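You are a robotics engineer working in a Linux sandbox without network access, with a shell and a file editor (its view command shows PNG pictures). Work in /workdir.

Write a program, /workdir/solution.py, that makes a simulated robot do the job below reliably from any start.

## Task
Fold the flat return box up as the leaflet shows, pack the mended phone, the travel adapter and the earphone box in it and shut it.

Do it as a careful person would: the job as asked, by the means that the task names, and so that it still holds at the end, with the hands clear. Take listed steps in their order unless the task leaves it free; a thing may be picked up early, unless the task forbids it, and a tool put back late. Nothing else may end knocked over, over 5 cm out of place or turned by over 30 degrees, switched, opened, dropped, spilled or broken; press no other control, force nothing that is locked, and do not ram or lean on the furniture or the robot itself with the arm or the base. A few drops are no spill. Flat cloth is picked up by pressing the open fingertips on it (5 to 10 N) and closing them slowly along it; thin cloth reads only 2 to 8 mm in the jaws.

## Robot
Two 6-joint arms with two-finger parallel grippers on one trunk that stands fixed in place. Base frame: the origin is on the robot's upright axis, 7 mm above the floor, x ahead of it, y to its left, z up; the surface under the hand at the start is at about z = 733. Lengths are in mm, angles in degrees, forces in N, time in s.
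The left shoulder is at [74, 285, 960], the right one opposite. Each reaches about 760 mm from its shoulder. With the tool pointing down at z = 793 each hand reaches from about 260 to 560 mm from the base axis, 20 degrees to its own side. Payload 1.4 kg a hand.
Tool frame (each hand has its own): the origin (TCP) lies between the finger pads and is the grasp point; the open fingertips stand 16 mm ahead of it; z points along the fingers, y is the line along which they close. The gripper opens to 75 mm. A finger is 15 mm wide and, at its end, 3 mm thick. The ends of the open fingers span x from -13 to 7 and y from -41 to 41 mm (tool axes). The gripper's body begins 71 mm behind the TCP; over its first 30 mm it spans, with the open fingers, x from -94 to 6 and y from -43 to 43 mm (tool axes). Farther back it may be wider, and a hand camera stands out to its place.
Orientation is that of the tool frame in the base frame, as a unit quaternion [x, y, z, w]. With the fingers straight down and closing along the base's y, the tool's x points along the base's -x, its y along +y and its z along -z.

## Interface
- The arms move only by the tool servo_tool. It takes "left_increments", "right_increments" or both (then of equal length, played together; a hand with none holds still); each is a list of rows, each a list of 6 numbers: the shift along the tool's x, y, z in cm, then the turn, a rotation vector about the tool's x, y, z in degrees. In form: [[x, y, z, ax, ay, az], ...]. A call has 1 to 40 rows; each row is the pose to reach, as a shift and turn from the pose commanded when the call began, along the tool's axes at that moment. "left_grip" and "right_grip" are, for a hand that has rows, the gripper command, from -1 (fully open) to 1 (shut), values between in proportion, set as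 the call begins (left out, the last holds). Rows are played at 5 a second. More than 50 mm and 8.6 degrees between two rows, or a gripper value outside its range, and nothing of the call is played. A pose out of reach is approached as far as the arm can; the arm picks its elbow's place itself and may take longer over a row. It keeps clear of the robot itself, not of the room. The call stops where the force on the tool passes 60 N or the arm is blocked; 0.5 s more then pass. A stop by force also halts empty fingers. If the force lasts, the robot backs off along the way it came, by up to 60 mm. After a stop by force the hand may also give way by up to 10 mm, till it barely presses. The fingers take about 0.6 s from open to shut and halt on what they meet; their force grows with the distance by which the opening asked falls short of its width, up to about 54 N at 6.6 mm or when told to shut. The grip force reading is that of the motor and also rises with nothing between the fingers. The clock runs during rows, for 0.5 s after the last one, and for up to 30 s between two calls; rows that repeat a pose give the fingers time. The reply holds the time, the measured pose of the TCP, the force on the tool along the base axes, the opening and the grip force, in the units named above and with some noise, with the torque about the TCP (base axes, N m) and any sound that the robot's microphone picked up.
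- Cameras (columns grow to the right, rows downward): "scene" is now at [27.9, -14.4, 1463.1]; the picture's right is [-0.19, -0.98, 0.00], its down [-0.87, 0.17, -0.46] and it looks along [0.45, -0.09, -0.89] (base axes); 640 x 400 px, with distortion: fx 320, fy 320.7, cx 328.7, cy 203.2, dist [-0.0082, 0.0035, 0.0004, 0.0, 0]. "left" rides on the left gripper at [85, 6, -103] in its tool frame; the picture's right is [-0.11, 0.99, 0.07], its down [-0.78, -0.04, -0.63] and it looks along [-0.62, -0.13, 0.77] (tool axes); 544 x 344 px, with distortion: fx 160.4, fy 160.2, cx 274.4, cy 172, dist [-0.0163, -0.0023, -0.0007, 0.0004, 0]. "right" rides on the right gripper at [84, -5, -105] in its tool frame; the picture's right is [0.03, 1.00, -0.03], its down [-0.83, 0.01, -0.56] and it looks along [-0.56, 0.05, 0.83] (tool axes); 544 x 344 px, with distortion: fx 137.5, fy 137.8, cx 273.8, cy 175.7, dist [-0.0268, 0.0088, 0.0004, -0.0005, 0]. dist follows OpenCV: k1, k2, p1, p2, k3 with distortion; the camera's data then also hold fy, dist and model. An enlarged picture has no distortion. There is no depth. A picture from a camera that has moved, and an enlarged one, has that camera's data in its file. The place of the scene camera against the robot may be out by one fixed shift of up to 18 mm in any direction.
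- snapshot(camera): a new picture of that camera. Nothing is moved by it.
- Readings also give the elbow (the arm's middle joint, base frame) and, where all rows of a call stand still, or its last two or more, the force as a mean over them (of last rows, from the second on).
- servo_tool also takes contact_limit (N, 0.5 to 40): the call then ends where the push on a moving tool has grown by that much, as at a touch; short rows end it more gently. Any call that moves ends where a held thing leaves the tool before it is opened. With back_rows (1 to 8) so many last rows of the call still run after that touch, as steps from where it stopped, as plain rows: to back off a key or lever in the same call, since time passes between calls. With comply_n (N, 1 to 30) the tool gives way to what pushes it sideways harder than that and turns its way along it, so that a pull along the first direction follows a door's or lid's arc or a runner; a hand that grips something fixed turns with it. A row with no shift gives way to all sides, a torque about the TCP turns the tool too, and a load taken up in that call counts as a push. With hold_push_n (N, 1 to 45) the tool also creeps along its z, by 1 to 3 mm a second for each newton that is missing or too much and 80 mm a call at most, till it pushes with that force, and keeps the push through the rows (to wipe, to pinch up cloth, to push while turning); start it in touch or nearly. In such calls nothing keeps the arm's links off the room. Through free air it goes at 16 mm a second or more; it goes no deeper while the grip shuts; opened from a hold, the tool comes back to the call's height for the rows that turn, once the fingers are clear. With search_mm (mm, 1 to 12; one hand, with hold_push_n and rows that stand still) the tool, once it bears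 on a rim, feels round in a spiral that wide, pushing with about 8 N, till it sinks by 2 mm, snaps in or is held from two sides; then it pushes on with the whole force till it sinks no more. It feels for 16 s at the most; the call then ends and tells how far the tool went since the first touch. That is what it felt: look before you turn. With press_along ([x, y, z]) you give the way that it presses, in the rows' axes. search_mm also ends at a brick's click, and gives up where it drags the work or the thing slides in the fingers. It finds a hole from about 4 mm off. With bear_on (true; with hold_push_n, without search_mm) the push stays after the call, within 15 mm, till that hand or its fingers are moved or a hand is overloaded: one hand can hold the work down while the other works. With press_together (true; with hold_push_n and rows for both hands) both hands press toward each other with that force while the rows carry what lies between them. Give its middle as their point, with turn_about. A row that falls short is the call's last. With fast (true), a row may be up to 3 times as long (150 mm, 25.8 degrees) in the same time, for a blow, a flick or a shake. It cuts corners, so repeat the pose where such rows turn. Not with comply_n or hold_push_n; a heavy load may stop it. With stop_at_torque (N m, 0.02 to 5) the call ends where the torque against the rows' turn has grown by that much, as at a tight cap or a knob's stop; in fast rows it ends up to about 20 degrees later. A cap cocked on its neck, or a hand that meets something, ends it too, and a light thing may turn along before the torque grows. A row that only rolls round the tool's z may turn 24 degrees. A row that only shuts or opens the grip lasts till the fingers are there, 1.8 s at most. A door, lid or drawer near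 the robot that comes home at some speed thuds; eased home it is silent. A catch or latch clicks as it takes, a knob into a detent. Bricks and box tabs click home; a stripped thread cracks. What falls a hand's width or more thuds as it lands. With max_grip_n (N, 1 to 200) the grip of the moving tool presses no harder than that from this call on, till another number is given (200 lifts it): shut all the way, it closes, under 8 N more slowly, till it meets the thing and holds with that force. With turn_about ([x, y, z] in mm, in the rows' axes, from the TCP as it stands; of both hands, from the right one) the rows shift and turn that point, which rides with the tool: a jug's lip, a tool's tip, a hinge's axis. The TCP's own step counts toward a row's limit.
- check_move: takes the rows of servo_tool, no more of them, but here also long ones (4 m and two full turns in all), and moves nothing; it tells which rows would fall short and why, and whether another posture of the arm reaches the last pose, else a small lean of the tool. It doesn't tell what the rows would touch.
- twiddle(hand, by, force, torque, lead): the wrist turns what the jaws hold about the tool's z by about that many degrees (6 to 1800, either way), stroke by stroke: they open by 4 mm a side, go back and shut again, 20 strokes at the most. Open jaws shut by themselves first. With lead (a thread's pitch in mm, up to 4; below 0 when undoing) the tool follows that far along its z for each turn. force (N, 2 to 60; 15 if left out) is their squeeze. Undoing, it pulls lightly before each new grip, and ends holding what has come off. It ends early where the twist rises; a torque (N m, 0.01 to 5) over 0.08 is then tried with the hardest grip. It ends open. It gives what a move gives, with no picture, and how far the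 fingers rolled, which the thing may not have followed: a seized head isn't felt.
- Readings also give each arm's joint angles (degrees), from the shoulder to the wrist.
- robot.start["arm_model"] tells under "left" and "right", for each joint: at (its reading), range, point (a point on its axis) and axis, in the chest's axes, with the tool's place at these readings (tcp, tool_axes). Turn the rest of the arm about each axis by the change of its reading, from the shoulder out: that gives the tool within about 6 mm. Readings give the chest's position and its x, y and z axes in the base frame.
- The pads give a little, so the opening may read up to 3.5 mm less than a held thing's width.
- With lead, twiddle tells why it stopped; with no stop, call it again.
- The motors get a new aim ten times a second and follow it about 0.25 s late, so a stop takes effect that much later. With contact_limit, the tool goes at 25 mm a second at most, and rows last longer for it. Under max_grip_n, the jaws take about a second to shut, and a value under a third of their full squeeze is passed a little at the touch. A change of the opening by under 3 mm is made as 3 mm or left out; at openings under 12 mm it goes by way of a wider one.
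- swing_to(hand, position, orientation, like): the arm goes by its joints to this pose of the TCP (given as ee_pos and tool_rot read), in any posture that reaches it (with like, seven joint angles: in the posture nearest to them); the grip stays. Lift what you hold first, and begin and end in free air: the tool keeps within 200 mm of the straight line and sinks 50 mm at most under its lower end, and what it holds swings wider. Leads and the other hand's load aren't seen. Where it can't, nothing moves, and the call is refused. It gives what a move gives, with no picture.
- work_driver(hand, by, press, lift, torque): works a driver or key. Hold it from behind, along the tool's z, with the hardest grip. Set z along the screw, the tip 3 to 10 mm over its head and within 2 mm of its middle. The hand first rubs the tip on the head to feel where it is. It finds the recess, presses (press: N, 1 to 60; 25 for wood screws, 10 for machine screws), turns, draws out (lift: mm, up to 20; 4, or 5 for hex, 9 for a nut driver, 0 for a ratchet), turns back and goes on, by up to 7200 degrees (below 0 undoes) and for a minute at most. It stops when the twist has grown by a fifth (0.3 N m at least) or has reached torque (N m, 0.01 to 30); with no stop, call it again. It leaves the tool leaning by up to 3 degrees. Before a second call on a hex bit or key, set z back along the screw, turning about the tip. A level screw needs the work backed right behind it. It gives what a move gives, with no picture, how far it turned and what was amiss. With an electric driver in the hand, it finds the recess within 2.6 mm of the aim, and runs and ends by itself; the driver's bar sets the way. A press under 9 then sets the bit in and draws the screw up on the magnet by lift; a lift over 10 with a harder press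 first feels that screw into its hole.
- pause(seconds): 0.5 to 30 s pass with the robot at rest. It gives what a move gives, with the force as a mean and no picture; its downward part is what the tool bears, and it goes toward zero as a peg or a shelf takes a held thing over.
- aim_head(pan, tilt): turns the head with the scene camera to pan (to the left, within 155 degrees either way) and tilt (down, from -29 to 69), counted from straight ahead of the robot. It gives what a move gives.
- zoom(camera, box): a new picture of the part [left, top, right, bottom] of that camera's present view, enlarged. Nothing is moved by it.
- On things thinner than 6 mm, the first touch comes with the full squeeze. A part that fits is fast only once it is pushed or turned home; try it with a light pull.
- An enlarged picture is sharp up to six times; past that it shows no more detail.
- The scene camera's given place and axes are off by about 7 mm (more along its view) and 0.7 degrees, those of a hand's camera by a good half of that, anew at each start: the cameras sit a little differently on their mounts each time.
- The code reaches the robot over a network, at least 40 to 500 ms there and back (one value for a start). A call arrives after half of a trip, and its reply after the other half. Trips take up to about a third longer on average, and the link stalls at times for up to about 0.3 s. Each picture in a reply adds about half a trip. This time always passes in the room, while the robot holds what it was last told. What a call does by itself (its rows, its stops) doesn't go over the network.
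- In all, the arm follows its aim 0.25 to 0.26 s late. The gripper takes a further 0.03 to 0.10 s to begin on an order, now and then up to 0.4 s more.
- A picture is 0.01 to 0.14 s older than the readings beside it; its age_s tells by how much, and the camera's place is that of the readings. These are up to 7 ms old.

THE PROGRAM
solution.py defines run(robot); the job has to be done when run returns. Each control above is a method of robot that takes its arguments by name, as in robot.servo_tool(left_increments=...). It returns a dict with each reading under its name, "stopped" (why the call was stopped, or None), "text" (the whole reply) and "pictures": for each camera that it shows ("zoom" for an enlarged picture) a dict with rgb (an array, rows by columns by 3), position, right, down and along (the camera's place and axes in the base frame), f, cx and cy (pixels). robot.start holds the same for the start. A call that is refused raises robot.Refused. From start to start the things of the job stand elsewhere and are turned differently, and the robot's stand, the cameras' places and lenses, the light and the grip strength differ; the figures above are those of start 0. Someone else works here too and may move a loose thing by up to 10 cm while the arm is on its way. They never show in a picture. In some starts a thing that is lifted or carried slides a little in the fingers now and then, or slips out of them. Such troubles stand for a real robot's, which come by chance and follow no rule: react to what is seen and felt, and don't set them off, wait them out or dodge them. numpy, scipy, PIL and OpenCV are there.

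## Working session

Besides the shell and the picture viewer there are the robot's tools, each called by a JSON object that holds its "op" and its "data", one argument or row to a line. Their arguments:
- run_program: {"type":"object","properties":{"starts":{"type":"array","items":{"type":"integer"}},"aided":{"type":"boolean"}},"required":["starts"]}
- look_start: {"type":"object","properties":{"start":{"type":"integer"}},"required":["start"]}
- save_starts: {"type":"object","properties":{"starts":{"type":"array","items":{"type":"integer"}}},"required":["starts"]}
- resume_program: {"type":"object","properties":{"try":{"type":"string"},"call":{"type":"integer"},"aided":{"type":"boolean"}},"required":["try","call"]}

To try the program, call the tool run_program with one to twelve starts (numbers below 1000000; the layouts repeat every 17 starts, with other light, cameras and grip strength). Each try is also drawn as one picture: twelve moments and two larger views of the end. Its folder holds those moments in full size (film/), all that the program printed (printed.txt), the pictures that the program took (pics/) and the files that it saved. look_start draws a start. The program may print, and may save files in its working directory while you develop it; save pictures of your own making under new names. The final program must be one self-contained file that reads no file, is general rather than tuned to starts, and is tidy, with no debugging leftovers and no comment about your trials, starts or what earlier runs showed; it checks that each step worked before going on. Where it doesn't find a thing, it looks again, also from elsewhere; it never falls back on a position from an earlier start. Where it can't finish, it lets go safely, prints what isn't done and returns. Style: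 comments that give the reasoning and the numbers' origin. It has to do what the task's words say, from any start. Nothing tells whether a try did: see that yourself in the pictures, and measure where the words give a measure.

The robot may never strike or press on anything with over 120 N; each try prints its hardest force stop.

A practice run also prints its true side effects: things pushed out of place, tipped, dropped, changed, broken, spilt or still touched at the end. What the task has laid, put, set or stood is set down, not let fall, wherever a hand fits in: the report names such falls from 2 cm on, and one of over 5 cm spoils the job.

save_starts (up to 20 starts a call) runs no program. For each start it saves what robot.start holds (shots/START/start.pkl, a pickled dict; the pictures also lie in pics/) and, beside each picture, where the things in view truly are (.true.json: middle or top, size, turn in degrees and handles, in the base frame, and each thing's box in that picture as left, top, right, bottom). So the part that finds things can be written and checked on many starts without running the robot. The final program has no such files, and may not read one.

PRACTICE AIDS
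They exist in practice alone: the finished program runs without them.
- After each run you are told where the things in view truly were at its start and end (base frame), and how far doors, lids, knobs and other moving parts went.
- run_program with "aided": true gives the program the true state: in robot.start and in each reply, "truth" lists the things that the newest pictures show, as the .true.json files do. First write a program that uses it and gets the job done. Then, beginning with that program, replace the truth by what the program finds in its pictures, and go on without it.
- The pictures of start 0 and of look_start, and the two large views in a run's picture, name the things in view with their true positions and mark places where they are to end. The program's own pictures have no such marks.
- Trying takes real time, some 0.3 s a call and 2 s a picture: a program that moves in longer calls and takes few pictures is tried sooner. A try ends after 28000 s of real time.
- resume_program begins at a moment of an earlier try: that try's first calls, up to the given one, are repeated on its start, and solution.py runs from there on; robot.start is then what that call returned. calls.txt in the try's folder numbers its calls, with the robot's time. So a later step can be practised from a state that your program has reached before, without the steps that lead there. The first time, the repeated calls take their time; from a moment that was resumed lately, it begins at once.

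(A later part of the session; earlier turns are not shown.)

```bash
cd /workdir && sed -n 245,497p src/job.py
```

```text
    def plant(self, arm, x, y, heading, lean):
        """Stand the shut fingers on the table against a wall of the box, as a stop for it."""
        axes = attitude(heading, lean, 37, arm.sign)
        self.travel({arm: self.at(axes, (x + 10 * np.sign(x), y, 14))}, height=75, grip=0)
        self.rig.move({arm: self.at(axes, (x, y, 12))}, speed=35, dwell=1)
        self.rig.settle(arm, 2.5)
        self.rig.move({arm: self.at(axes, (x, y, 0))}, speed=35, dwell=1)
        self.rig.move({arm: arm.stay()}, push={arm: -12 * EZ}, dwell=1)
        self.say("stop", arm)  # DEV

    def shut(self):
        """The left hand works the lid. The right one is a stop, first before the box and then behind its back wall."""
        arm, stop = self.rig.arms
        self.working = {"rock": (0, 60), "back": (0, 95), "lid": (-15, 100), "flap": (0, 110)}
        if self.angles["back"] + self.angles["lid"] > 165:          # the flap is inside the wall already
            self.travel({arm: self.astride(arm, 88, 75, 50, 0)}, grip=72)
            self.press_home(arm)
        else:
            self.survey()          # the items are out of the way now, so the box can stand where the left hand reaches best
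            self.bring(*FOR_SHUTTING)
            self.lower_lid(arm, stop)
            self.plant(stop, 80, 25, 100, 16)          # in line with the other hand, or the box would turn
            self.bend_flap(arm)
            self.tuck(arm)
            self.press_home(arm)
            self.let_up(stop, (15, -60, 15))
        self.park(stop)
        self.travel({arm: self.at(attitude(110, -10, 35), (-30, 130, 60))})
        self.angles["flap"] = 86          # out of sight if all is well
        angles = self.look(arm, {"back": (30, 88, 95), "lid": (20, 93, 100)})
        return angles["back"] + angles["lid"] > 172

    def press_home(self, arm):
        """The far finger presses the lid down flush."""
        self.rig.move({arm: self.astride(arm, 88, 91, 52, 2)}, push={arm: self.along((0, -1.5 * arm.sign, -7))}, grip={arm: 72}, speed=30, dwell=2)
        self.say("home p " + I(arm.push), arm)  # DEV
        self.rig.take(self.robot.pause(seconds=15))          # the lid's crease loses some of its spring
        self.say("pressed", arm)  # DEV
        self.let_up(arm, (0, 30 * arm.sign, 60))
        self.say("free", arm)  # DEV

    def fold_back(self, arm):
        """Fold the back wall's crease with the lid pinned flat: the stiff tray is the lever."""
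        s, rock = arm.sign, self.angles["rock"]

        def place(angle, away=0.0):
            floor = panel_poses({"rock": angle})["floor"]
            return self.at(attitude(90, -8, 35, s), apply(floor, (-75 - away, s * 45, 36)))
        self.travel({arm: place(rock, 14)}, height=self.rise("top") + 23, grip=0)
        self.rig.move({arm: place(rock, -1)}, push={arm: self.along(rot(EY, rock) @ (6, 0, 0))}, speed=35, dwell=1)
        self.say("at front", arm)  # DEV
        angles = np.linspace(rock + 8, 88, 9)
        self.rig.move({arm: [place(a) for a in angles]}, push={arm: [self.along(rot(EY, a) @ (8, 0, 0)) for a in angles]}, speed=55)
        if DRY: self.angles.update(rock=88); self.rig.move({arm: arm.goal})  # DEV
        self.say("rock", arm)  # DEV
        self.rig.take(self.rig.robot.pause(seconds=10))
        self.rig.move({arm: [place(70), place(55)]}, push={arm: [self.along(rot(EY, a) @ (5, 0, -1)) for a in (70, 55)]}, speed=60)
        if DRY: self.angles.update(rock=44)  # DEV
        self.let_up(arm, (-20, 0, 30))
        self.travel({arm: self.at(attitude(120, 0, 20, s), (40, s * 190, 140))})
        self.say("rocked", arm)  # DEV

    def right_tray(self, arm):
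        """Press the tipped tray down on the table, which swings the lid up."""
        s, rock = arm.sign, self.angles["rock"]

        def place(angle, off=0.0):
            return self.at(attitude(100, 5 + angle / 4, 28, s), apply(panel_poses({"rock": angle})["floor"], (22, s * 5, CARD + off)))
        self.travel({arm: place(rock, 85)}, height=100, grip=0)
        self.rig.move({arm: [place(a) for a in np.linspace(rock, 0, 5)] + [place(0, -3)]}, speed=50)
        self.say("righted", arm)  # DEV

    def tuck(self, arm):
        """The hand turns down with the lid, in small steps, since the near finger must not get caught inside the wall."""
        if SPOIL and not self.attempt: raise Failed("test")  # DEV
        step = self.box @ turn_about(-EY, (HALF_X + 3, 0, 51), 2) @ inv(self.box)
        while apply(inv(self.box) @ arm.now, (6, -arm.sign * arm.width / 2, 16))[2] > 58:
            if arm.push[2] < -11:          # any more would flatten it
                raise Failed("the flap has met the front wall")
            self.rig.follow(arm, step @ arm.goal)
            self.say("in " + I(apply(inv(self.box) @ arm.goal, TIP)) + " p " + I(arm.push), arm)  # DEV
        if self.look(arm, {"back": (80, 88, 92), "lid": (60, 84, 95), "flap": (45, 105, 130)})["flap"] < 80:
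            raise Failed("the flap has not gone in")
        # The far finger goes on down while the near one leaves over the wall: 3 N for the lid's spring, 2 for the rubbing flap.
        # The jaws open as the hand leans back, or they would lock on the lid.
        for lid, lean, width in ((83, -10, 56), (86, -4, 67)):
            self.rig.move({arm: self.astride(arm, 88, lid, 52, lean, width)}, push={arm: self.along((0, -arm.sign, -5))},
                          grip={arm: width}, speed=30, dwell=1)
            if DRY: self.angles.update(lid=lid, flap=90)  # DEV
            self.say("home", arm)  # DEV

    def packed(self, item):
        """Whether the item lies in the tray, clear of the lid's wings and flap; also its pose, if it is in there."""
        inner = np.abs(apply(inv(self.box), PLAN)[..., :2]) < (HALF_X, HALF_Y)
        match, place = self.zoom(self.box[:3, 3], 130).find_item(item, self.box[2, 3] + CARD, inner.all(-1))
        self.spotted("in box", item, match, place)  # DEV
        if match < 1.15:
            return False, None
        x, y, _ = apply(inv(self.box) @ place, [(a, b * item.size[1] / 2, 0) for a in (-item.size[0] / 2, item.size[0] / 2 + item.pins) for b in (-1, 1)]).T
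        return -55 < x.min() and x.max() < 74 and np.abs(y).max() < 85, place

    def find(self, item):
        """Search the table for an item: in three enlarged pictures, and then from above with each hand."""
        z, where = self.box[2, 3], (self.table.top > 0) & ~around(self.box, 90)
        enough = item.match - 0.05 * self.attempt
        sights = [self.zoom((500, y, z), 290) for y in (260, 0, -260)]
        match, place = max((s.find_item(item, z, where) for s in sights), key=lambda m: m[0])
        self.spotted("scene", item, match, place)  # DEV
        for arm in self.rig.arms:
            if match < enough:
                self.travel({arm: tip_at(attitude(180, -10, 0, arm.sign), (450, arm.sign * 230, z + 150))})
                match, place = self.hand_sight(arm).find_item(item, z, where)
                self.park(arm)
        if match < enough:
            raise Failed(f"the {item.name} is not to be seen")
        match, closer = self.zoom(place[:3, 3], 110).find_item(item, z, around(place, 25))
        self.spotted("closer", item, match, closer)  # DEV
        return closer if match > 1.4 else place

    def choose_grasp(self, item, place):
        """The arm, the pose of its fingers across the item's width, and how far the hand leans toward its camera.

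        About 15 degrees of that lean will keep the fingers' backs off the tray's side; more, or a roll, extends the reach.
        """
        def has_room(grasp):
            parts = apply(grasp, [(90, 0, -122), (-95, 40, -60), (-95, -40, -60), (0, 45, -60), (0, -45, -60)])
            x, y, z = apply(inv(self.box), parts).T
            on_box = (np.abs(y) < 105) & (np.abs(x - 75) < 165) & (z < np.interp(x, (70, 190), (65, 180)))
            return not on_box.any() and self.table.between_ends(parts)

        arms = sorted(self.rig.arms, key=lambda arm: -arm.sign * place[1, 3])
        leans = sorted(product(range(-20, 40, 7), range(-30, 31, 6)), key=lambda a: abs(a[0] - 16) + 2 * abs(a[1]))
        for arm, (pitch, roll) in product(arms, leans):
            for turned in sorted((place, place @ flat_pose(0, 0, 0, 180)), key=lambda t: t[0, 0] - arm.sign * t[1, 0]):
                grasp = turned @ tip_at(rot(EX, roll) @ attitude(0, pitch), (-4, 0, GRASP_HEIGHT))
                q = arm.solve(grasp)
                if q is not None and q[2] > 42 and all(self.can_reach(arm, shifted(grasp, h * EZ)) for h in (0, 70)) and has_room(grasp):
                    return arm, grasp, pitch
        raise Failed(f"the {item.name} is out of reach")

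    def pick(self, item, place):
        """Hover, look whether the item is still there, and take it."""
        arm, grasp, pitch = self.choose_grasp(item, place)
        self.travel({arm: shifted(grasp, 70 * EZ)}, height=0, grip=item.size[1] + 18)
        match, seen = self.hand_sight(arm).find_item(item, place[2, 3], around(place, 30))
        self.spotted("hand", item, match, seen)  # DEV
        # The item's body may hide its pins from this camera.
        seen = min((seen, seen @ flat_pose(0, 0, 0, 180)), key=lambda way: gap(place, way)[1])
        if match < 0.85 or max(gap(place, seen)) > 18:
            raise Failed(f"the {item.name} is no longer where it was seen")
        grasp = seen @ inv(place) @ grasp
        self.rig.move({arm: shifted(grasp, 22 * EZ)}, speed=60, dwell=1)
        self.rig.settle(arm, 2.5)
        self.rig.move({arm: grasp}, speed=35, dwell=1)
        self.rig.settle(arm)
        self.say("at item", arm)  # DEV
        self.rig.move({arm: arm.goal}, grip={arm: 0}, dwell=6, max_grip_n=item.squeeze)
        self.say("grip", arm)  # DEV
        return arm, pitch, seen

    def pack(self, item, slot):
        self.bring(*FOR_SHUTTING)
        self.release()
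        self.park(*self.rig.arms)
        self.look()
        done, place = self.packed(item) if self.attempt else (False, None)
        if done:
            return True
        arm, pitch, place = self.pick(item, self.find(item) if place is None else place)
        # How far from the item's middle, pins included, the fingers have taken it, counted toward the camera.
        grasp = inv(place) @ arm.now
        along = (apply(grasp, TIP)[0] - item.pins / 2) * np.sign(grasp[0, 0])
        self.rig.carrying = True
        try:
            self.carry(arm, item, flat_pose(*slot, CARD, arm.sign * 90) @ tip_at(attitude(0, np.clip(pitch, 12, 22)), (along, 0, GRASP_HEIGHT)))
        finally:
            self.put_down(arm)
        self.park(arm)
        self.look()
        return self.packed(item)[0]

    def put_down(self, arm):
        """Lower what the hand holds until something bears it, open a little and draw the fingers out."""
        self.rig.carrying = False
        self.rig.take(self.robot.pause(seconds=0.5))
        if arm.width > 10:
            self.rig.move({arm: shifted(arm.goal, (GRASP_HEIGHT - 3 - self.tip(arm)[2]) * EZ)}, speed=35, dwell=1)
        self.say("down", arm)  # DEV
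        self.rig.move({arm: arm.stay()}, grip={arm: arm.width + 7}, dwell=4, max_grip_n=200)
        self.let_up(arm, (0, 0, 80 - self.tip(arm)[2]))
        self.say("out", arm)  # DEV

    def steps(self):
        """In the leaflet's order."""
        left, right = self.rig.arms
        ears = [(f"folding the {arm.name} {end} ear in", self.ear_in, arm, end) for arm in (right, left) for end in ("front", "back")]
        return [("laying the flat box square", self.square_up),
                ("folding the left side up", self.side_up, left),
                ("folding the right side up", self.side_up, right),
                *ears,
                ("rolling the front wall over", self.front_up),
                ("folding the back wall up", self.back_up),
                ("folding the left wing in", self.wing_in, left),
                ("folding the right wing in", self.wing_in, right),
                ("standing the box on its floor", self.stand_tray),
                ("folding the flap in", self.flap_in),
                ("packing the phone", self.pack, PHONE, (38, 8)),
                ("packing the travel adapter", self.pack, ADAPTER, (-19, 36)),
                ("packing the earphone box", self.pack, EARPHONES, (-19, -42)),
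                ("shutting the lid", self.shut)]

    def persist(self, step, *details):
        """Try a step until a look confirms it. Returns what went wrong last, or None."""
        self.working = {}
        for self.attempt in range(6):
            try:
                if step(*details):
                    return None
                trouble = "it did not hold"
            except (Failed, self.robot.Refused) as error:
                trouble = str(error)
                self.trouble()  # DEV
                with suppress(Failed, self.robot.Refused):
                    self.back_off()
                    self.park(*self.rig.arms)
                    if self.table:
                        self.check()
                        self.survey()
            self.robot.note("AGAIN", step.__name__, trouble)  # DEV
            if self.attempt + 1 >= TRIES: break  # DEV
        return trouble

    def shove(self, to, down):
        """Move the blank between two fingertips at its side edges: from above, they may grip it less than the table does.

        They bear on the table with down (N): sticky ones follow best without, slippery ones may need it to keep the edges.
        """
        rig, arms = self.rig, self.rig.arms

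        def beside(arm, x, y=155, z=0):
            return self.at(attitude(180, 0, 3, arm.sign), (x, arm.sign * y, z))

        def merit(x):
            return min(min(30, self.table.room(beside(arm, x)[:3, 3])) * self.can_reach(arm, beside(arm, x)) for arm in arms) - abs(x) / 20
        x, before = max(range(-80, 81, 20), key=merit), self.box
        self.travel({arm: beside(arm, x, z=40) for arm in arms}, height=40)
        self.look()
        if self.is_at(before, 8, 8, 4):
            rig.move({arm: beside(arm, x, z=-6) for arm in arms}, speed=45, dwell=1)
            squeeze = {arm: self.along((0, -9.0 * arm.sign, 0)) for arm in arms}
            rig.move({arm: [arm.stay(), beside(arm, x, 143, self.tip(arm)[2])] for arm in arms},
                     push={arm: [-5 * EZ, squeeze[arm] - 3.5 * EZ] for arm in arms}, speed=25, dwell=1)
            self.say("squeeze", arms[0]); self.say("squeeze", arms[1])  # DEV
```

```bash
cd /workdir && cat src/arm.py src/dev.py
```

```text
# ---------------------------------------------------------------- arms
DOWN = np.diag([-1.0, 1.0, -1.0])            # fingers straight down, closing along y
TIP = np.array([0.0, 0.0, 16.0])             # the fingertips in the tool frame
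OPEN = 75.0
# The joints act as springs (N m per radian): a lead of J^T F / stiffness gives the force F within a fifth.
STIFFNESS = np.array([80, 80, 80, 10, 10, 10.0])
# Degrees by which a joint trails its aim through friction; first guess, refined from each free move.
FRICTION = np.array([0.3, 1.15, 0.9, 0.7, 0.55, 0.55])
# Expected size of the reading's errors: joint zeros (degrees), place of the arm's foot (mm), camera mount
# (mm, degrees) and sag (degrees per N m).
ERROR_SIZE = np.r_[[1, 1, 1, 4, 3, 3], [20] * 3, [3] * 3, [0.4] * 3, [0.01, 0.15, 0.15, 0.7, 1, 0.1]]
ERROR_MEAN = np.r_[np.zeros(15), [0, 0.06, 0.05, 0.5, 0.9, 0]]


class Failed(Exception):
    """A step that could not be done."""


class Arm:
    """One arm: maps true poses to the motors' readings, and keeps track of what it was told."""

    adrift = False       # after a stop the commanded pose is known only to some millimetres

    def __init__(self, name, start):
        self.name = name
        self.sign = 1 if name == "left" else -1
        self.kin = Kinematics(start["arm_model"][name], np.array(start["chest position"]))
        self.errors = ERROR_MEAN.copy()
        self.sightings = []
        self.read(start)
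        self.mount = inv(self.reading) @ View(start["pictures"][name]).given
        self.commanded = self.reading
        self.q_goal = self.q.copy()
        self.slide = np.zeros(6)             # -1..1: the way each joint last moved
        self.push = np.zeros(3)              # force that the fingertips are asked to exert
        self.trim = np.zeros(6)
        self.lag_sums = np.tile(np.diag([3.0, 6.0]), (6, 1, 1)), np.c_[3.0 * FRICTION, np.zeros(6)]

    def read(self, reply):
        self.reading = pose(Rotation.from_quat(reply[self.name + "_tool_rot"]).as_matrix(), reply[self.name + "_ee_pos"])
        q = np.array(reply[self.name + "_joint angles"], float)[REAL]
        # The angles are rounded to 0.1 degrees; the position reading is finer.
        t, j = self.kin.jacobian(q)
        j = np.radians(j[:3])
        self.q = q + j.T @ np.linalg.solve(j @ j.T + 3 * np.eye(3), self.reading[:3, 3] - t[:3, 3])
        self.force = np.array(reply[self.name + "_force"], float)
        self.width = float(reply[self.name + "_width"])

    def gravity(self, q):
        """Rough torque of the arm's own weight on each joint (N m); only its shape matters."""
        t, p, a = self.kin.chain(q)
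        centres = np.array([p[0], (p[1] + p[2]) / 2, (p[2] + p[3]) / 2, p[4], p[5], apply(t, (-44, 0, -95))])
        mass = np.array([0, 1.5, 1.0, 0.45, 0.4, 0.6])
        moment = np.cumsum((centres * mass[:, None])[::-1], 0)[::-1] - p * np.cumsum(mass[::-1])[::-1, None]
        return 0.00981 * (moment[:, 0] * a[:, 1] - moment[:, 1] * a[:, 0])

    def true_pose(self, q, errors=None, load=None):
        e = self.errors if errors is None else errors
        t = self.kin.forward(q + e[:6] + e[15:] * (self.gravity(q) if load is None else load))
        t[:3, 3] += e[6:9]
        return t

    def solve(self, target, near=None):
        """Motor angles that truly put the tool at the target, or None."""
        near = self.q_goal if near is None else near
        q = self.kin.inverse(pose(target[:3, :3], target[:3, 3] - self.errors[6:9]), near + self.errors[:6])
        return None if q is None else q - self.errors[:6] - self.errors[15:] * self.gravity(q - self.errors[:6])

    def reach(self, target, near):
        """Like solve, but far out the fingers point outward as much as it takes to keep the elbow bent."""
        tip = apply(target, TIP)
        across = np.cross(tip - self.kin.point[0], EZ)
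        for tilt in np.arange(0, 50, 1.5):
            q = self.solve(turn_about(across, tip, tilt) @ target, near)
            if q is not None and q[2] > 38:
                return q
        return None

    def margin(self, q):
        """Degrees to the nearest joint stop, by the reading or in truth."""
        return -90.0 if q is None else min(self.kin.margin(q), self.kin.margin(q + self.errors[:6]))

    @property
    def now(self):
        return self.true_pose(self.q)

    @property
    def goal(self):
        return self.true_pose(self.q_goal)

    def stay(self):
        """Take the place where the arm has come to rest as its goal."""
        self.q_goal = self.q.copy()
        return self.now

    def camera(self, q):
        return self.true_pose(q) @ self.mount @ twist(self.errors[9:15])

    def lag(self):
        """Per joint: degrees lost to friction, and a constant lag."""
        return np.linalg.solve(self.lag_sums[0], self.lag_sums[1][..., None])[..., 0].T

    def friction_scale(self, q):
        """The shoulder's friction grows with its load, by about 8 percent per N m."""
        scale = np.ones(6)
        scale[1] = 1 + 0.08 * (abs(self.gravity(q)[1]) - 10)
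        return scale

    def levers(self, q):
        """Metres that the fingertips move for a radian of each joint."""
        t, j = self.kin.jacobian(q)
        return (j[:3] + np.cross(j[3:].T, t[:3, :3] @ TIP).T) / 1000

    def aim(self, q, push):
        """Take q as the next goal; returns the pose to command so that the arm gets there despite friction."""
        self.slide = np.clip(self.slide + (q - self.q_goal) / 0.15, -1, 1)
        self.q_goal, self.push = q, push
        friction, constant = self.lag()
        self.q_aim = q + friction * self.friction_scale(q) * self.slide + constant + self.trim \
            + np.degrees(push @ self.levers(q) / STIFFNESS)
        self.q_aim = np.clip(self.q_aim, self.kin.range[:, 0] + 0.7, self.kin.range[:, 1] - 0.7)
        return self.kin.forward(self.q_aim)

    def learn_friction(self, moved):
        """After a move through free air, what the joints still lack is their friction."""
        x = np.c_[self.slide * self.friction_scale(self.q), np.ones(6)]
        use = moved & (np.abs(self.q - self.q_goal) < 1.2)
        self.lag_sums[0][use] += (x[:, :, None] * x[:, None, :])[use]
        self.lag_sums[1][use] += (x * (self.q_aim - self.q)[:, None])[use]

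    def calibrate(self):
        """Fit the errors to all sightings (motor angles, true camera pose, its covariance)."""
        loads = [self.gravity(s[0]) for s in self.sightings]
        # The joints' play (about 0.7 mm, 0.15 degrees at the camera) adds to each picture's own uncertainty.
        play = np.diag([0.7] * 3 + [0.15] * 3) ** 2
        white = [np.linalg.inv(np.linalg.cholesky(s[2] + play)) for s in self.sightings]

        def residuals(z):
            e = ERROR_MEAN + z * ERROR_SIZE
            mount = self.mount @ twist(e[9:15])
            d = [inv(s[1]) @ self.true_pose(s[0], e, g) @ mount for s, g in zip(self.sightings, loads)]
            return np.array([w @ np.r_[t[:3, 3], np.degrees(cv2.Rodrigues(t[:3, :3])[0].ravel())] for w, t in zip(white, d)])

        z = (self.errors - ERROR_MEAN) / ERROR_SIZE
        for turn in range(5):
            r = residuals(z)
            weight = np.repeat(1 / (1 + (r ** 2).sum(1) / (1e6 if turn < 2 else 30)), 6)
            j = np.stack([(residuals(z + 0.01 * e) - r).ravel() / 0.01 for e in np.eye(len(z))], 1)
            z = z - np.linalg.solve(j.T @ (j * weight[:, None]) + np.eye(len(z)), j.T @ (weight * r.ravel()) + z)
        self.errors = ERROR_MEAN + z * ERROR_SIZE
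        return np.sqrt((residuals(z) ** 2).mean(1))


class Rig:
    """Both arms and the cameras."""

    carrying = False

    def __init__(self, robot):
        self.robot = robot
        self.left, self.right = Arm("left", robot.start), Arm("right", robot.start)
        self.arms = (self.left, self.right)
        self.heard = ""

    def other(self, arm):
        return self.right if arm is self.left else self.left

    def take(self, reply):
        for arm in self.arms:
            arm.read(reply)
        self.heard += " ".join(line for line in reply["text"].splitlines() if "sound" in line or "hear" in line)

    def play(self, aims, grips=None, **options):
        """Send one commanded pose per row for each arm named."""
        while aims:
            for arm, rows in aims.items():
                if arm.adrift:          # its command may lie far from the first row
                    n = int(gap(arm.commanded, rows[0])[0] / 15) + 1
                    aims[arm] = [blend(arm.commanded, rows[0], k / n) for k in range(1, n)] + rows
            count = min(40, max(len(rows) for rows in aims.values()))
            call, tracks = dict(options), {arm: [arm.commanded] + (rows + rows[-1:] * count)[:count] for arm, rows in aims.items()}
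            for arm, track in tracks.items():
                steps = [inv(track[0]) @ t for t in track[1:]]
                call[arm.name + "_increments"] = [np.r_[t[:3, 3] / 10, np.degrees(rotvec_of(t[:3, :3]))].tolist() for t in steps]
                if grips and arm in grips:
                    call[arm.name + "_grip"] = float(np.clip(1 - 2 * grips[arm] / OPEN, -1, 1))
                if any(d > 48 or a > 8.3 for d, a in map(gap, track, track[1:])):
                    call["fast"] = True      # friction leads that change sign can lengthen a row
            reply = self.robot.servo_tool(**call)
            self.take(reply)
            short = " ".join(f"{key}: {reply[key]}" for key in reply if "out of reach" in key)
            trouble = reply["stopped"] or short
            row = int((re.findall(r"row (\d+)", trouble) or [count])[0])
            for arm, track in tracks.items():          # a row that falls short is the call's last
                arm.commanded = track[row - (arm.name + " hand" in short)]
            if not trouble:
                aims = {arm: rows[count:] for arm, rows in aims.items() if len(rows) > count}
                continue
            aims = {arm: aims.get(arm, [])[row - 1:] or [arm.commanded] for arm in self.arms}
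            for arm in self.arms:
                arm.adrift = True
                if reply["stopped"]:          # any stop makes both arms take their measured poses as their commands
                    arm.commanded = arm.reading
            # Card that only slid between the jaws counts as a lost load: go on from that row.
            if self.carrying or "left the tool" not in trouble:
                self.robot.note("STOP", trouble)  # DEV
                for arm in self.arms:
                    arm.q_goal, arm.push = arm.q.copy(), np.zeros(3)
                raise Failed("a move was cut short: " + trouble)

    def move(self, paths, speed=110.0, push=None, grip=None, dwell=0, free=False, roughly=False, **options):
        """Move arms through true poses at so many mm/s. paths, push and grip are dicts by arm.

        push is one force, or one for each pose of the path; it stays until another is given.
        """
        aims, moved = {}, {}
        for arm, path in paths.items():
            path = [path] if isinstance(path, np.ndarray) else list(path)
            forces = np.broadcast_to(np.asarray((push or {}).get(arm, arm.push), float), (len(path), 3))
            rows, a, fa, q = [], arm.goal, arm.push, arm.q_goal
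            for b, fb in zip(path, forces):
                distance, angle = gap(a, b)
                n = max(1, int(np.ceil(max(distance / (speed / 5), angle / 5, np.linalg.norm(fb - fa) / 4) - 0.01)))
                steps = np.arange(1.0, n + 1)
                if b is path[-1] and distance / n > 12:      # the soft arm overshoots a sudden halt
                    steps = np.r_[steps[:-1], n - 0.5, n - 0.2, n - 0.06, n]
                for s in steps / n:
                    q = arm.reach(blend(a, b, s), q)
                    # On the way, a joint may wait at its stop; the roll may fall a tenth short, since it doesn't move the tips.
                    if q is None or arm.kin.margin(q * (1, 1, 1, 1, 1, 0.9)) < (0 if s == 1 and b is path[-1] and not roughly else -20):
                        raise Failed(f"the {arm.name} arm cannot reach a pose")
                    rows.append((q, fa + (fb - fa) * s))
                a, fa = b, fb
            aims[arm] = rows
        for arm, rows in aims.items():
            track = np.array([arm.q_goal] + [r[0] for r in rows])
            arm.trim = np.where(np.abs(track - track[0]).max(0) > 2, 0, arm.trim)
            last = track[-1] - track[max(0, len(track) - 4)]
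            moved[arm] = (np.abs(last) > 1) & ((track[-1] - track[-2]) * np.sign(last) > 0.2)
            aims[arm] = [arm.aim(*r) for r in rows + rows[-1:] * dwell]
        self.play(aims, grip, **options)
        if free:
            for arm in aims:
                arm.learn_friction(moved[arm])

    def insist(self, arms, extra, axes=(1, 1, 1)):
        """Push up to 5 N harder along the axes until the fingertips are at their goals; extra keeps what was added."""
        for _ in range(2):
            lack = {arm: (apply(arm.goal, TIP) - apply(arm.now, TIP)) * axes for arm in arms}
            if max(map(np.linalg.norm, lack.values())) < 4:
                return
            more = {arm: np.clip(extra[arm] + 0.2 * lack[arm], -5, 5) for arm in arms}      # an arm gives 0.28 N a mm
            self.move({arm: arm.goal for arm in arms}, push={arm: arm.push + more[arm] - extra[arm] for arm in arms}, dwell=1)
            extra.update(more)

    def follow(self, arm, goal, more=0):
        """Work against springs in a short step: add to the push what it takes to bring the fingertips to the goal."""
        for _ in range(3):
            self.move({arm: goal}, push={arm: arm.push + more}, speed=35)
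            lack = apply(arm.goal, TIP) - apply(arm.now, TIP)
            if np.linalg.norm(lack) < 2.5:
                return
            levers = arm.levers(arm.q)
            more = np.clip(np.linalg.solve(levers / STIFFNESS @ levers.T, 0.8 * lack / 1000), -1.5, 1.5)

    def settle(self, arm, within=1.5):
        """In free air: nudge the joints that rest off their goal."""
        for _ in range(3):
            if np.linalg.norm(apply(arm.now, TIP) - apply(arm.goal, TIP)) < within:
                return
            lack = arm.q_goal - arm.q
            off = np.abs(lack) > np.array([0.1, 0.1, 0.12, 0.25, 0.25, 0.5])
            same = off & (np.sign(lack) == arm.slide)
            arm.trim = np.where(same, np.clip(arm.trim + lack, -1, 1), np.where(off, 0, arm.trim))
            arm.slide = np.where(off, np.sign(lack), arm.slide)
            # A joint at rest holds half as much again as a sliding one: one row of extra lead breaks it loose.
            kick = 0.5 * FRICTION * arm.slide * off
            last = arm.aim(arm.q_goal, arm.push)
            self.play({arm: [arm.kin.forward(arm.q_aim + kick), last, last]})

    def hand_view(self, arm, box=None):
        """A picture of the hand's camera, placed by the calibrated arm."""
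        if box is None:
            view = View(self.robot.snapshot(camera=arm.name)["pictures"][arm.name])
        else:
            view = View(self.robot.zoom(camera=arm.name, box=box)["pictures"]["zoom"])
        q = arm.kin.inverse(view.given @ inv(arm.mount), arm.q)
        view.q = arm.q if q is None else q
        view.pose = arm.camera(view.q)
        return view

    def anchor(self, arm):
        """In free air: rows are relative, so restate the commanded pose by the one call that takes it whole."""
        try:
            self.take(self.robot.swing_to(hand=arm.name, position=arm.commanded[:3, 3].tolist(), like=np.insert(arm.q, 2, 0).tolist(),
                                          orientation=Rotation.from_matrix(arm.commanded[:3, :3]).as_quat().tolist()))
            arm.adrift = False
        except self.robot.Refused:
            self.robot.note("ANCHOR REFUSED")  # DEV
            pass

import pickle, time, traceback, base64, zlib, io, sys
DRY=FINE=SPOIL=False; TRIES=3; LAST=99
class Rec:
    """dev only: records calls"""
    def __init__(s, robot):
        s.r=robot; s.start=robot.start; s.Refused=robot.Refused; s.log=[]; s.truth={}; s.upd(robot.start); s.txt=[]; s.n=0; s.looks=[]; s.said=''
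    def upd(s,r):
        s.seen=set()
        for t in r.get('truth') or []:
            n=t['name'].replace('flat return box ','').replace('flat return box','box'); s.truth[n]=t; s.seen.add(n)
    def __getattr__(s,n):
        f=getattr(s.r,n)
        def g(**k):
            s.n+=1; r=f(**k); s.log.append((n,k,{k:v for k,v in r.items() if k!='pictures'},s.n)); s.upd(r); return r
        return g
    def note(s,*a):
        s.txt.append('%d '%s.n+' '.join(str(np.round(x,1).tolist()).replace(' ','') if isinstance(x,(np.ndarray,float)) else str(x) for x in a))
    def save(s):
        pickle.dump(s.log,open('log.pkl','wb')); pickle.dump(s.looks,open('looks.pkl','wb')); open('notes.txt','w').write('\n'.join(s.txt)+'\n')
TN={'front':'front wall','top':'wall top','inner':'inner wall','back':'back wall','flap':'lid flap','left wing':'left lid wing','right wing':'right lid wing','phone':'mended phone'}
I=lambda v:','.join('%d'%round(x) for x in v)
ab=lambda n:''.join(w[0] for w in n.split()) if ' ' in n else n
def boxT(J,raw=False):
    b=J.robot.truth['box']; R=rot(EZ,b['yaw']+90); t=np.radians(b['tilt']); T=pose(R,np.array(b['centre'])-R@[71.5*(1-np.cos(t)),0,1.5+71.5*np.sin(t)])
    return T if raw else J.W@T
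def trueA(J):
    T=J.robot.truth; A={n:T[TN.get(n,n)]['now'] for n in FOLDS if TN.get(n,n) in T}; A['rock']=T['box']['tilt']; A['back']=A.get('back',0)-A['rock']; return A
def _zero(J):
    if 'box' in J.robot.truth: J.W=J.box@inv(boxT(J,1)); J.robot.note('blank',I(J.box[:3,3]),int(yaw_of(J.box)),'off',I(J.box[:3,3]-boxT(J,1)[:3,3]))
def _say(J,tag,a=None):
    G=J.rig; x=[]
    if hasattr(J,'W'):
        d=inv(J.box)@boxT(J); A=trueA(J); old=J.__dict__.setdefault('_old',{}); ch={n:v for n,v in A.items() if abs(v-old.get(n,0))>(0.5 if FINE else 2)}; old.update(ch)
        off=np.r_[d[:2,3],yaw_of(d)]; x=[('%s=%.1f' if FINE else '%s=%.0f')%(ab(n),v) for n,v in ch.items()]+(['BOX '+I(off)] if abs(off).max()>2.5 else [])
        for it in(PHONE,ADAPTER,EARPHONES):
            t=J.robot.truth.get(TN.get(it.name,it.name))
            if t:
                if np.abs(np.subtract(t['centre'],old.setdefault(it.name,t['centre']))).max()>1: x.append('%s@%s y%d t%d'%(ab(it.name),I(apply(inv(boxT(J,1)),t['centre'])),t['yaw']-yaw_of(boxT(J,1)),t['tilt'])); old[it.name]=t['centre']
    J.robot.note(' '+tag,*([a.name[0],I(J.tip(a)),'F',I(J.box[:3,:3].T@a.force)]+['w%.0f'%a.width]*int(a.width>1) if a else []),*x,G.heard[J.__dict__.get('_h',0):]); J._h=len(G.heard)
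def _saw(J,scene,close,box,angles,folds,guess):
    R=J.robot; aided=hasattr(J,'W'); A=trueA(J) if aided else {}; d=inv(boxT(J) if aided else J.box)@box
    R.looks.append(dict(n=R.n,views=[(s.view.given,s.view.pose) for s in [scene]+close],pal=dict(J.palettes),box0=J.box,guess=guess,folds=folds,box=box,angles=angles,T=boxT(J) if aided else None,A=A))
    bad=aided and (max(abs(d[0,3]),abs(d[1,3]),2*abs(yaw_of(d)))>3 or any(abs(angles[n]-A.get(n,0))>9 for n in folds))
    R.note('LOOK!' if bad else ' look','%.2f'%scene.misfit(box,angles),I([*d[:2,3],yaw_of(d)]),*['%s %.0f'%(ab(n),angles[n])+('/%.0f'%A[n] if n in A else '') for n in folds])
def _spotted(J,tag,item,match,place):
    t=J.robot.truth.get(TN.get(item.name,item.name))
    J.robot.note(' '+tag,ab(item.name),'%.2f'%match,I([*apply(inv(place)@J.W,t['centre'])[:2],(yaw_of(place)-t['yaw']+90)%180-90]) if t else I([*(inv(J.box)@place)[:2,3],yaw_of(inv(J.box)@place)]))
def _trouble(J):
    J.robot.note('AT',*[f.name+':%d'%f.lineno for f in traceback.extract_tb(sys.exc_info()[2])[1:]])
Worker.say=_say; Worker.saw=_saw; Worker.zero=_zero; Worker.spotted=_spotted; Worker.trouble=_trouble
def freeze(J,i):
    class P(pickle.Pickler):
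        def persistent_id(s,o):
            if o is J.robot: return 'robot'
            if isinstance(o,type) and globals().get(o.__name__) is o and o.__name__!='Rotation': return o.__name__
            if isinstance(o,np.ndarray) and o.size>200000: return 'none'
    f=io.BytesIO(); P(f).dump((J,i,J.robot.n,J.robot.truth)); open('ck_%02d_%d.txt'%(i,J.robot.n),'w').write('\nSTATE=%r\n'%base64.b64encode(zlib.compress(f.getvalue())))
def thaw(robot,state):
    class U(pickle.Unpickler):
        def persistent_load(s,n): return robot if n=='robot' else globals().get(n)
    J,i,robot.n,T=U(io.BytesIO(zlib.decompress(base64.b64decode(state)))).load(); robot.truth={**T,**robot.truth}; J.table.__dict__.setdefault('brown',np.uint8(J.table.taken&(PLAN[...,0]>680))); return J,i
def main(robot):
    J,first=thaw(robot,STATE) if 'STATE' in globals() else (Job(robot),0)
    for i,(what,*step) in list(enumerate(J.steps()))[first:]:
        if i>first: freeze(J,i)
        if i>LAST: break
        robot.note(' #',i,step[0].__name__,I([*J.box[:2,3],yaw_of(J.box)]))
        if J.persist(*step): robot.note('GAVE UP',i,what); break
    else: robot.note('DONE')
    J.release(); J.park(*J.rig.arms); J.zoom(J.box[:3,3]+(30,0,30),180); J.say('end'); freeze(J,i)
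def run(robot):
    R=Rec(robot)
    try: main(R)
    except Exception:
        e=sys.exc_info(); R.note('EXC %r '%e[1]+' '.join(f.name+':%d'%f.lineno for f in traceback.extract_tb(e[2])))
    R.save()
```

```bash
cd /workdir && cat src/worker.py
```

```text
# ---------------------------------------------------------------- looking, and moves that all steps use
HOLD = 36.0          # N on the card: with a friction of 0.45 on the table it withstands the prying finger
NO_PUSH = np.zeros(3)
FLAT = np.array([1.0, 1.0, 0.0])
# Poses for pictures of the blank, spread like those of the folding: fingertip (mm from the box), heading, leans.
SURVEY_POSES = [((-20, 20, 90), 180, 0, 0), ((-30, 110, 70), 180, 0, 35), ((-70, 60, 70), 120, -25, 10), ((20, 30, 70), 240, 10, 10),
                ((-40, -50, 70), 160, -10, 20), ((60, 100, 80), 210, 5, -5), ((-80, 20, 60), 170, -18, 0), ((110, 30, 70), 100, -10, 30)]


def attitude(heading, lean_x=0.0, lean_y=0.0, sign=1):
    """Tool axes with the camera side toward heading and the hand leaning toward +x, +y; sign -1 mirrors in y."""
    return rotv(np.radians([-sign * lean_y, lean_x, 0])) @ rot(EZ, sign * (heading - 180)) @ DOWN


def tip_at(axes, point, tip=TIP):
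    """The tool pose that puts its point tip at a point."""
    return pose(axes, np.asarray(point, float) - axes @ np.asarray(tip, float))


class Worker:
    """Knows where the box is and how far each crease is folded."""

    def __init__(self, robot):
        self.robot, self.rig = robot, Rig(robot)
        self.box = flat_pose(430, -50, 740, 0)       # the middle of the search
        self.angles = dict.fromkeys(FOLDS + ["rock"], 0.0)
        self.scene_error = np.eye(4)
        self.palettes = {}
        self.working = {}                            # the folds that the present step may change, with their ranges
        self.attempt = 0                             # how often the present step has failed
        self.overview = self.table = self.held = None

    def scene(self):
        self.overview = View(self.robot.snapshot(camera="scene")["pictures"]["scene"])
        self.overview.pose = self.overview.given @ self.scene_error
        if not self.table:
            self.palettes["scene"] = palette(self.overview, self.box[2, 3])
        return Sight(self.overview, *self.palettes["scene"])

    def zoom(self, points, margin):
        """An enlarged scene picture of these points and so many mm around them."""
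        pixels = self.overview.project(np.reshape(points, (-1, 1, 3)) + margin * np.r_[np.eye(3), -np.eye(3)]).reshape(-1, 2)
        size = self.overview.size
        corners = np.r_[np.clip(pixels.min(0), 0, size - 40), np.clip(pixels.max(0), 40, size)]
        view = View(self.robot.zoom(camera="scene", box=[int(c) for c in corners])["pictures"]["zoom"])
        view.pose = view.given @ self.scene_error
        return Sight(view, *self.palettes["scene"], self.table.lookalikes(view) if self.table else 0)

    def hand_sight(self, arm):
        return Sight(self.rig.hand_view(arm), *self.palettes[arm.name], from_hand=True)

    def corners(self, angles):
        return np.vstack([apply(self.box @ t, CORNERS[name]) for name, t in panel_poses(angles).items()])

    def rise(self, name):
        """How high a panel reaches over the table."""
        return apply(panel_poses(self.angles)[name], CORNERS[name])[:, 2].max()

    def look(self, arm=None, folds=None):
        """Find the box anew, and the folds given as name: (least, expected, most).

        From above a fold hardly shows, so the camera of a free hand beside it helps. If the model doesn't fit, the box
        may have been moved, or else another fold has changed.
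        """
        folds = folds or {}
        guess = {**self.angles, **{name: f[1] for name, f in folds.items()}}
        asked = {name: f[::2] for name, f in folds.items()}
        # Once the inner wall is latched, the tray's folds can't change.
        others = [{name: (-50 if "ear" in name else 0, 125) for name in group}
                  for group in LID_GROUPS + TRAY_GROUPS * int(self.angles["inner"] != 90) if any(self.angles[name] for name in group)]
        close = [self.hand_sight(arm)] if arm else []
        for shift, turn, free in [(20, 8, asked), (140, 50, asked)] + [(140, 50, {**other, **asked}) for other in others]:
            scene = self.zoom(self.corners(guess), shift + 10)
            _, box, angles = fit_box([scene] + close, self.box, guess, free, shift, turn)
            if shift > 20:          # a wide search ends only near the best place
                _, box, angles = fit_box([scene] + close, box, guess, free, 20, 8)
            self.saw(scene, close, box, angles, {n: (f[0], guess[n], f[1]) for n, f in free.items()}, guess)  # DEV
            if scene.misfit(box, angles) < 0.12:
                self.box, self.angles = box, angles
                return angles
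        raise Failed("the box does not look as it should")

    def check(self, arm=None, expected=None):
        """Look what has become of the folds that are being worked on."""
        guess = {**self.angles, **(expected or {})}
        return self.look(arm, {name: (least, guess[name], most) for name, (least, most) in self.working.items()})

    def find_blank(self):
        """Find the flat blank. Its known size and level lie also correct the scene camera and give the table's height."""
        self.park(*self.rig.arms)
        for pan, tilt in ((-4, 61), (20, 58), (-28, 58)):
            self.rig.take(self.robot.aim_head(pan=pan, tilt=tilt))
            sight = self.scene()
            fits = [fit_box([sight], flat_pose(430, 8 * pan, self.box[2, 3], yaw), {}, {}, 220, 55) for yaw in (0, 90, 180, 270)]
            self.box = max(fits, key=lambda fit: fit[0])[1]
            if sight.misfit(self.box, {}) > 0.25:
                continue
            view = self.zoom(self.corners({}), 25).view
            found = locate_camera(view, inv(self.box) @ view.pose)
            if found:
                seen = view.given @ inv(found[0])
                self.box = flat_pose(*seen[:3, 3], yaw_of(seen))
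                self.scene_error = inv(view.given) @ self.box @ found[0]
                sight.view.pose = sight.view.given @ self.scene_error
                self.table = Table(sight, self.box)
                self.zero()  # DEV
                return
        raise Failed("the flat box is not to be seen")

    def survey(self):
        """With the hands out of the way, note where the other things stand now: someone may have moved one."""
        self.release()
        self.park(*self.rig.arms)
        self.table.note_things(self.scene(), self.box, self.angles)

    def calibrate(self, poses):
        """Learn each arm's reading errors from its camera's pictures of the flat blank."""
        before = self.box
        for arm in self.rig.arms:
            arm.sightings, misses = [], []
            for point, *turn in poses:
                target = tip_at(attitude(*turn, arm.sign), self.box[:3, 3] + np.multiply(point, (1, arm.sign, 1)))
                if not self.can_reach(arm, target):
                    continue
                self.rig.move({arm: target}, speed=160, dwell=2, free=True)
                view = self.rig.hand_view(arm)
                camera = inv(self.box) @ view.pose
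                found = locate_camera(view, aim_at_blank(view, camera) if len(arm.sightings) < 3 else camera)
                if found:
                    self.palettes.setdefault(arm.name, palette(view, self.box[2, 3]))
                    arm.sightings.append((view.q, self.box @ found[0], found[1]))
                    misses = arm.calibrate()
            self.robot.note(arm.name, np.array(misses), arm.errors[:9])  # DEV
            self.park(arm)
            if np.sum(np.less(misses, 3)) < len(poses) / 2:          # in standard deviations
                raise Failed(f"the {arm.name} hand's pictures of the flat box don't agree")
        self.look()
        if gap(before, self.box)[0] > 4:
            raise Failed("the flat box moved while it was measured")

    @property
    def facing(self):
        """1 if the lid points away from the robot, -1 if the box lies the other way round."""
        return 1 if self.box[0, 0] >= 0 else -1

    @property
    def frame(self):
        """The box frame, turned half round if need be: the two sides are alike either way."""
        return self.box @ np.diag([self.facing, self.facing, 1, 1])

    def side_of(self, arm):
        return "left side" if arm.sign == self.facing else "right side"

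    def at(self, axes, point, tip=TIP):
        """Like tip_at, with axes and point in the box frame."""
        return self.frame @ tip_at(axes, point, tip)

    def along(self, vector):
        return self.frame[:3, :3] @ np.asarray(vector, float)

    def tip(self, arm):
        return apply(inv(self.frame) @ arm.now, TIP)

    @staticmethod
    def can_reach(arm, target):
        """Within the joints' ranges, and with camera and wrist off the shoulder plate (x under 145, z about 885)."""
        parts = apply(target, [(90, 0, -122), (-44, 0, -165)])
        clear = np.hypot(np.maximum(parts[:, 0] - 145, 0), parts[:, 2] - 885) > (50, 85)
        return clear.all() and arm.margin(arm.reach(target, arm.q_goal)) > 5

    def is_at(self, place, within_x, within_y, within_yaw):
        off = inv(place) @ self.box
        return abs(off[0, 3]) < within_x and abs(off[1, 3]) < within_y and abs(yaw_of(off)) < within_yaw

    @staticmethod
    def on_side(arm, angle, radius, outside=3.0, x=0.0, crease=HALF_Y):
        """A point of a side or wing on the arm's side of the box, folded up by an angle."""
        return (x, arm.sign * crease, CARD / 2) + rot(EX, arm.sign * angle) @ (0, arm.sign * radius, -outside)

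    def raised(self, tool, height):
        return shifted(tool, EZ * max(0.0, self.box[2, 3] + height - apply(tool, TIP)[2]))

    def travel(self, targets, height=90.0, grip=None):
        """Up, across with the fingertips at least so high over the table, and down to the targets."""
        paths = {arm: [self.raised(arm.goal, height), self.raised(target, height), target] for arm, target in targets.items()}
        for arm, path in paths.items():
            if gap(*path[:2])[1] > 130:          # the short way round might lead past the wrist's stop
                path.insert(1, pose(attitude(160, -5, 10, arm.sign), (path[0][:3, 3] + path[1][:3, 3]) / 2))
        self.rig.move(paths, speed=160, push=dict.fromkeys(targets, NO_PUSH),
                      grip=dict.fromkeys(targets, grip) if np.isscalar(grip) else grip, dwell=1)

    def park(self, *arms):
        """Out of the scene camera's view of the table, by a way that keeps each hand off its own upper arm."""
        parked = {arm: pose(attitude(195, sign=arm.sign), (250, arm.sign * 375, 930)) for arm in arms}
        paths = {}
        for arm, target in parked.items():
            if gap(arm.goal, target)[0] > 30:
                up = self.raised(arm.goal, 120)
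                paths[arm] = [up, shifted(blend(up, target, 0.4), max(0.0, 340 - up[0, 3]) * EX), target]
        self.rig.move(paths, speed=180, push=dict.fromkeys(arms, NO_PUSH))
        # Only out here can the jaws shut without catching anything.
        self.rig.move({arm: arm.goal for arm in arms if arm.width > 3}, grip=dict.fromkeys(arms, 0), dwell=3)
        self.say("park")  # DEV

    def let_up(self, arm, by=(0, 0, 30)):
        """Take the push off where the hand is, then move away."""
        if self.held and self.held[0] is arm:
            self.held = None
        here = arm.stay()
        self.rig.move({arm: [here, shifted(here, self.along(by))]}, push={arm: NO_PUSH}, speed=70, roughly=True)
        if arm.adrift:
            self.rig.anchor(arm)

    def release(self):
        if self.held:
            self.let_up(self.held[0], (0, 0, 50))

    def back_off(self):
        """After trouble: both hands let go and draw back upward, the higher one first."""
        rig, arms = self.rig, sorted(self.rig.arms, key=lambda arm: -self.tip(arm)[2])
        # Hands at the lid or behind the tray leave sideways: rising, they would drag the box along by its lid.
        at_lid = [arm for arm in arms if self.angles["back"] > 25 and abs(self.tip(arm)[1]) < 100]
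        on_lid = [arm for arm in at_lid if self.tip(arm)[2] > 58]
        with suppress(Failed):
            rig.move({arm: arm.stay() for arm in arms}, push=dict.fromkeys(arms, NO_PUSH),
                     grip={arm: OPEN if arm in on_lid else arm.width + 20 for arm in arms}, dwell=4, max_grip_n=200)
        for aside, arm in product((0, 30, 60), arms):          # aside, if the trunk or the other hand is in the way
            x, y, z = self.tip(arm)
            lack = (190 if arm in on_lid else 125) - z
            with suppress(Failed):
                if arm in at_lid and (arm in on_lid or x > HALF_X) and arm.sign * y < 130:
                    self.let_up(arm, (15, 160 * arm.sign - y, 25))
                if lack > 15 or arm.adrift:
                    self.let_up(arm, (aside * (arm.now[0, 3] < 330), aside * arm.sign, np.clip(lack, 0, 35 if aside == 30 else 200)))

    def hold(self, arm, x, y, *turn):
        """Pin the card down with shut fingertips, the hand leaning out of the other's way."""
        if self.held != (arm, x, y):
            self.release()
            other, place = self.rig.other(arm), self.at(attitude(*turn, arm.sign), (x, arm.sign * y, 0))
            self.travel({arm: shifted(place, 30 * EZ),
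                         other: self.at(attitude(180, 0, 15, other.sign), (max(x - 60, -20), other.sign * 170, 90))}, grip=0)
            self.rig.move({arm: place}, speed=45)
            # Under load the fingertips tend to creep toward the hand's lean and toward its camera.
            self.rig.move({arm: arm.now}, push={arm: HOLD * self.along((0, -0.2 * arm.sign, -1)) - 2 * place[:3, 0]}, dwell=1)
            self.held = (arm, x, y)
            self.say("hold", arm)  # DEV
            self.look()
            if np.linalg.norm(self.tip(arm) - (x, arm.sign * y, 0)) > 22:
                raise Failed("the finger does not pin the card where it should")

    def bring(self, x, borne):
        """Carry the box by a raised side to the place for the next step, unless it is there."""
        def place():          # a box that lies the wrong way round takes two turns: the wrist rolls 130 degrees
            return self.table.station(x, borne) if self.facing > 0 else self.table.station(x - 45, borne, -50)
        to = self.box
        for _ in range(4):
            if self.is_at(shifted(place(), 3 * EX), 11, 15 if self.attempt else 25, 6):
                return
            self.survey()
            to = shifted(place(), np.clip((to - self.box)[:3, 3], -15, 15))          # allow for what the last move missed by
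            arm = self.rig.left if -90 < yaw_of(self.box) < -15 or self.angles["right side"] < 50 else self.rig.right
            angle = min(self.angles[self.side_of(arm)], 92)
            turning = gap(self.box, to)[1] > 20
            lean, forward = (-12, -40) if self.angles["back"] + self.angles["lid"] > 60 else (0, 45 * turning)          # off a steep lid
            grasp = self.at(attitude(180, lean, 90 - angle, arm.sign), self.on_side(arm, angle, 29, 0, forward * self.facing))
            self.travel({arm: shifted(grasp, 35 * EZ)}, grip=40)
            self.rig.move({arm: grasp}, speed=60, dwell=1)
            self.rig.move({arm: grasp}, grip={arm: 0}, dwell=5, max_grip_n=20)
            self.say("pinch", arm)  # DEV
            # It turns about the middle of the whole sheet, and then high enough to pass over the items. The hand rolls
            # outward by as much as the floor sags in the side's crease.
            middle, held = pose(p=(58, 0, 0)), inv(self.box) @ arm.now
            side = np.sign(held[1, 3])
            lifted = shifted(turn_about(EX, (0, side * HALF_Y, 0), -27 * side * turning) @ held, (50 if turning else 6) * EZ)
            path = [blend(self.box @ middle, to @ middle, s) @ inv(middle) @ lifted for s in np.linspace(0, 1, 7)]
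            if FINE:  # DEV
                for p in path: self.rig.move({arm: p}, speed=70); self.say("z " + I([self.robot.truth[n]["centre"][2] - self.box[2, 3] + self.W[2, 3] for n in ("box", "lid flap", "inner wall", "left lid wing", "right lid wing")]), arm)  # DEV
                path = path[-1:]  # DEV
            try:
                self.rig.move({arm: path + [to @ held]}, speed=70, dwell=1)
                self.rig.insist([arm], {arm: NO_PUSH}, FLAT)
            finally:          # the box is wherever the hand has got to
                carried = arm.now @ inv(held)
                self.box = flat_pose(*carried[:2, 3], to[2, 3], yaw_of(carried))
            self.say("brought", arm)  # DEV
            self.rig.move({arm: arm.stay()}, push={arm: NO_PUSH})
            self.rig.move({arm: arm.goal}, grip={arm: 30}, dwell=3, max_grip_n=200)
            self.park(arm)
            self.look(None, {name: (0, self.angles[name], 95) for name in FOLDS if "side" in name})
```

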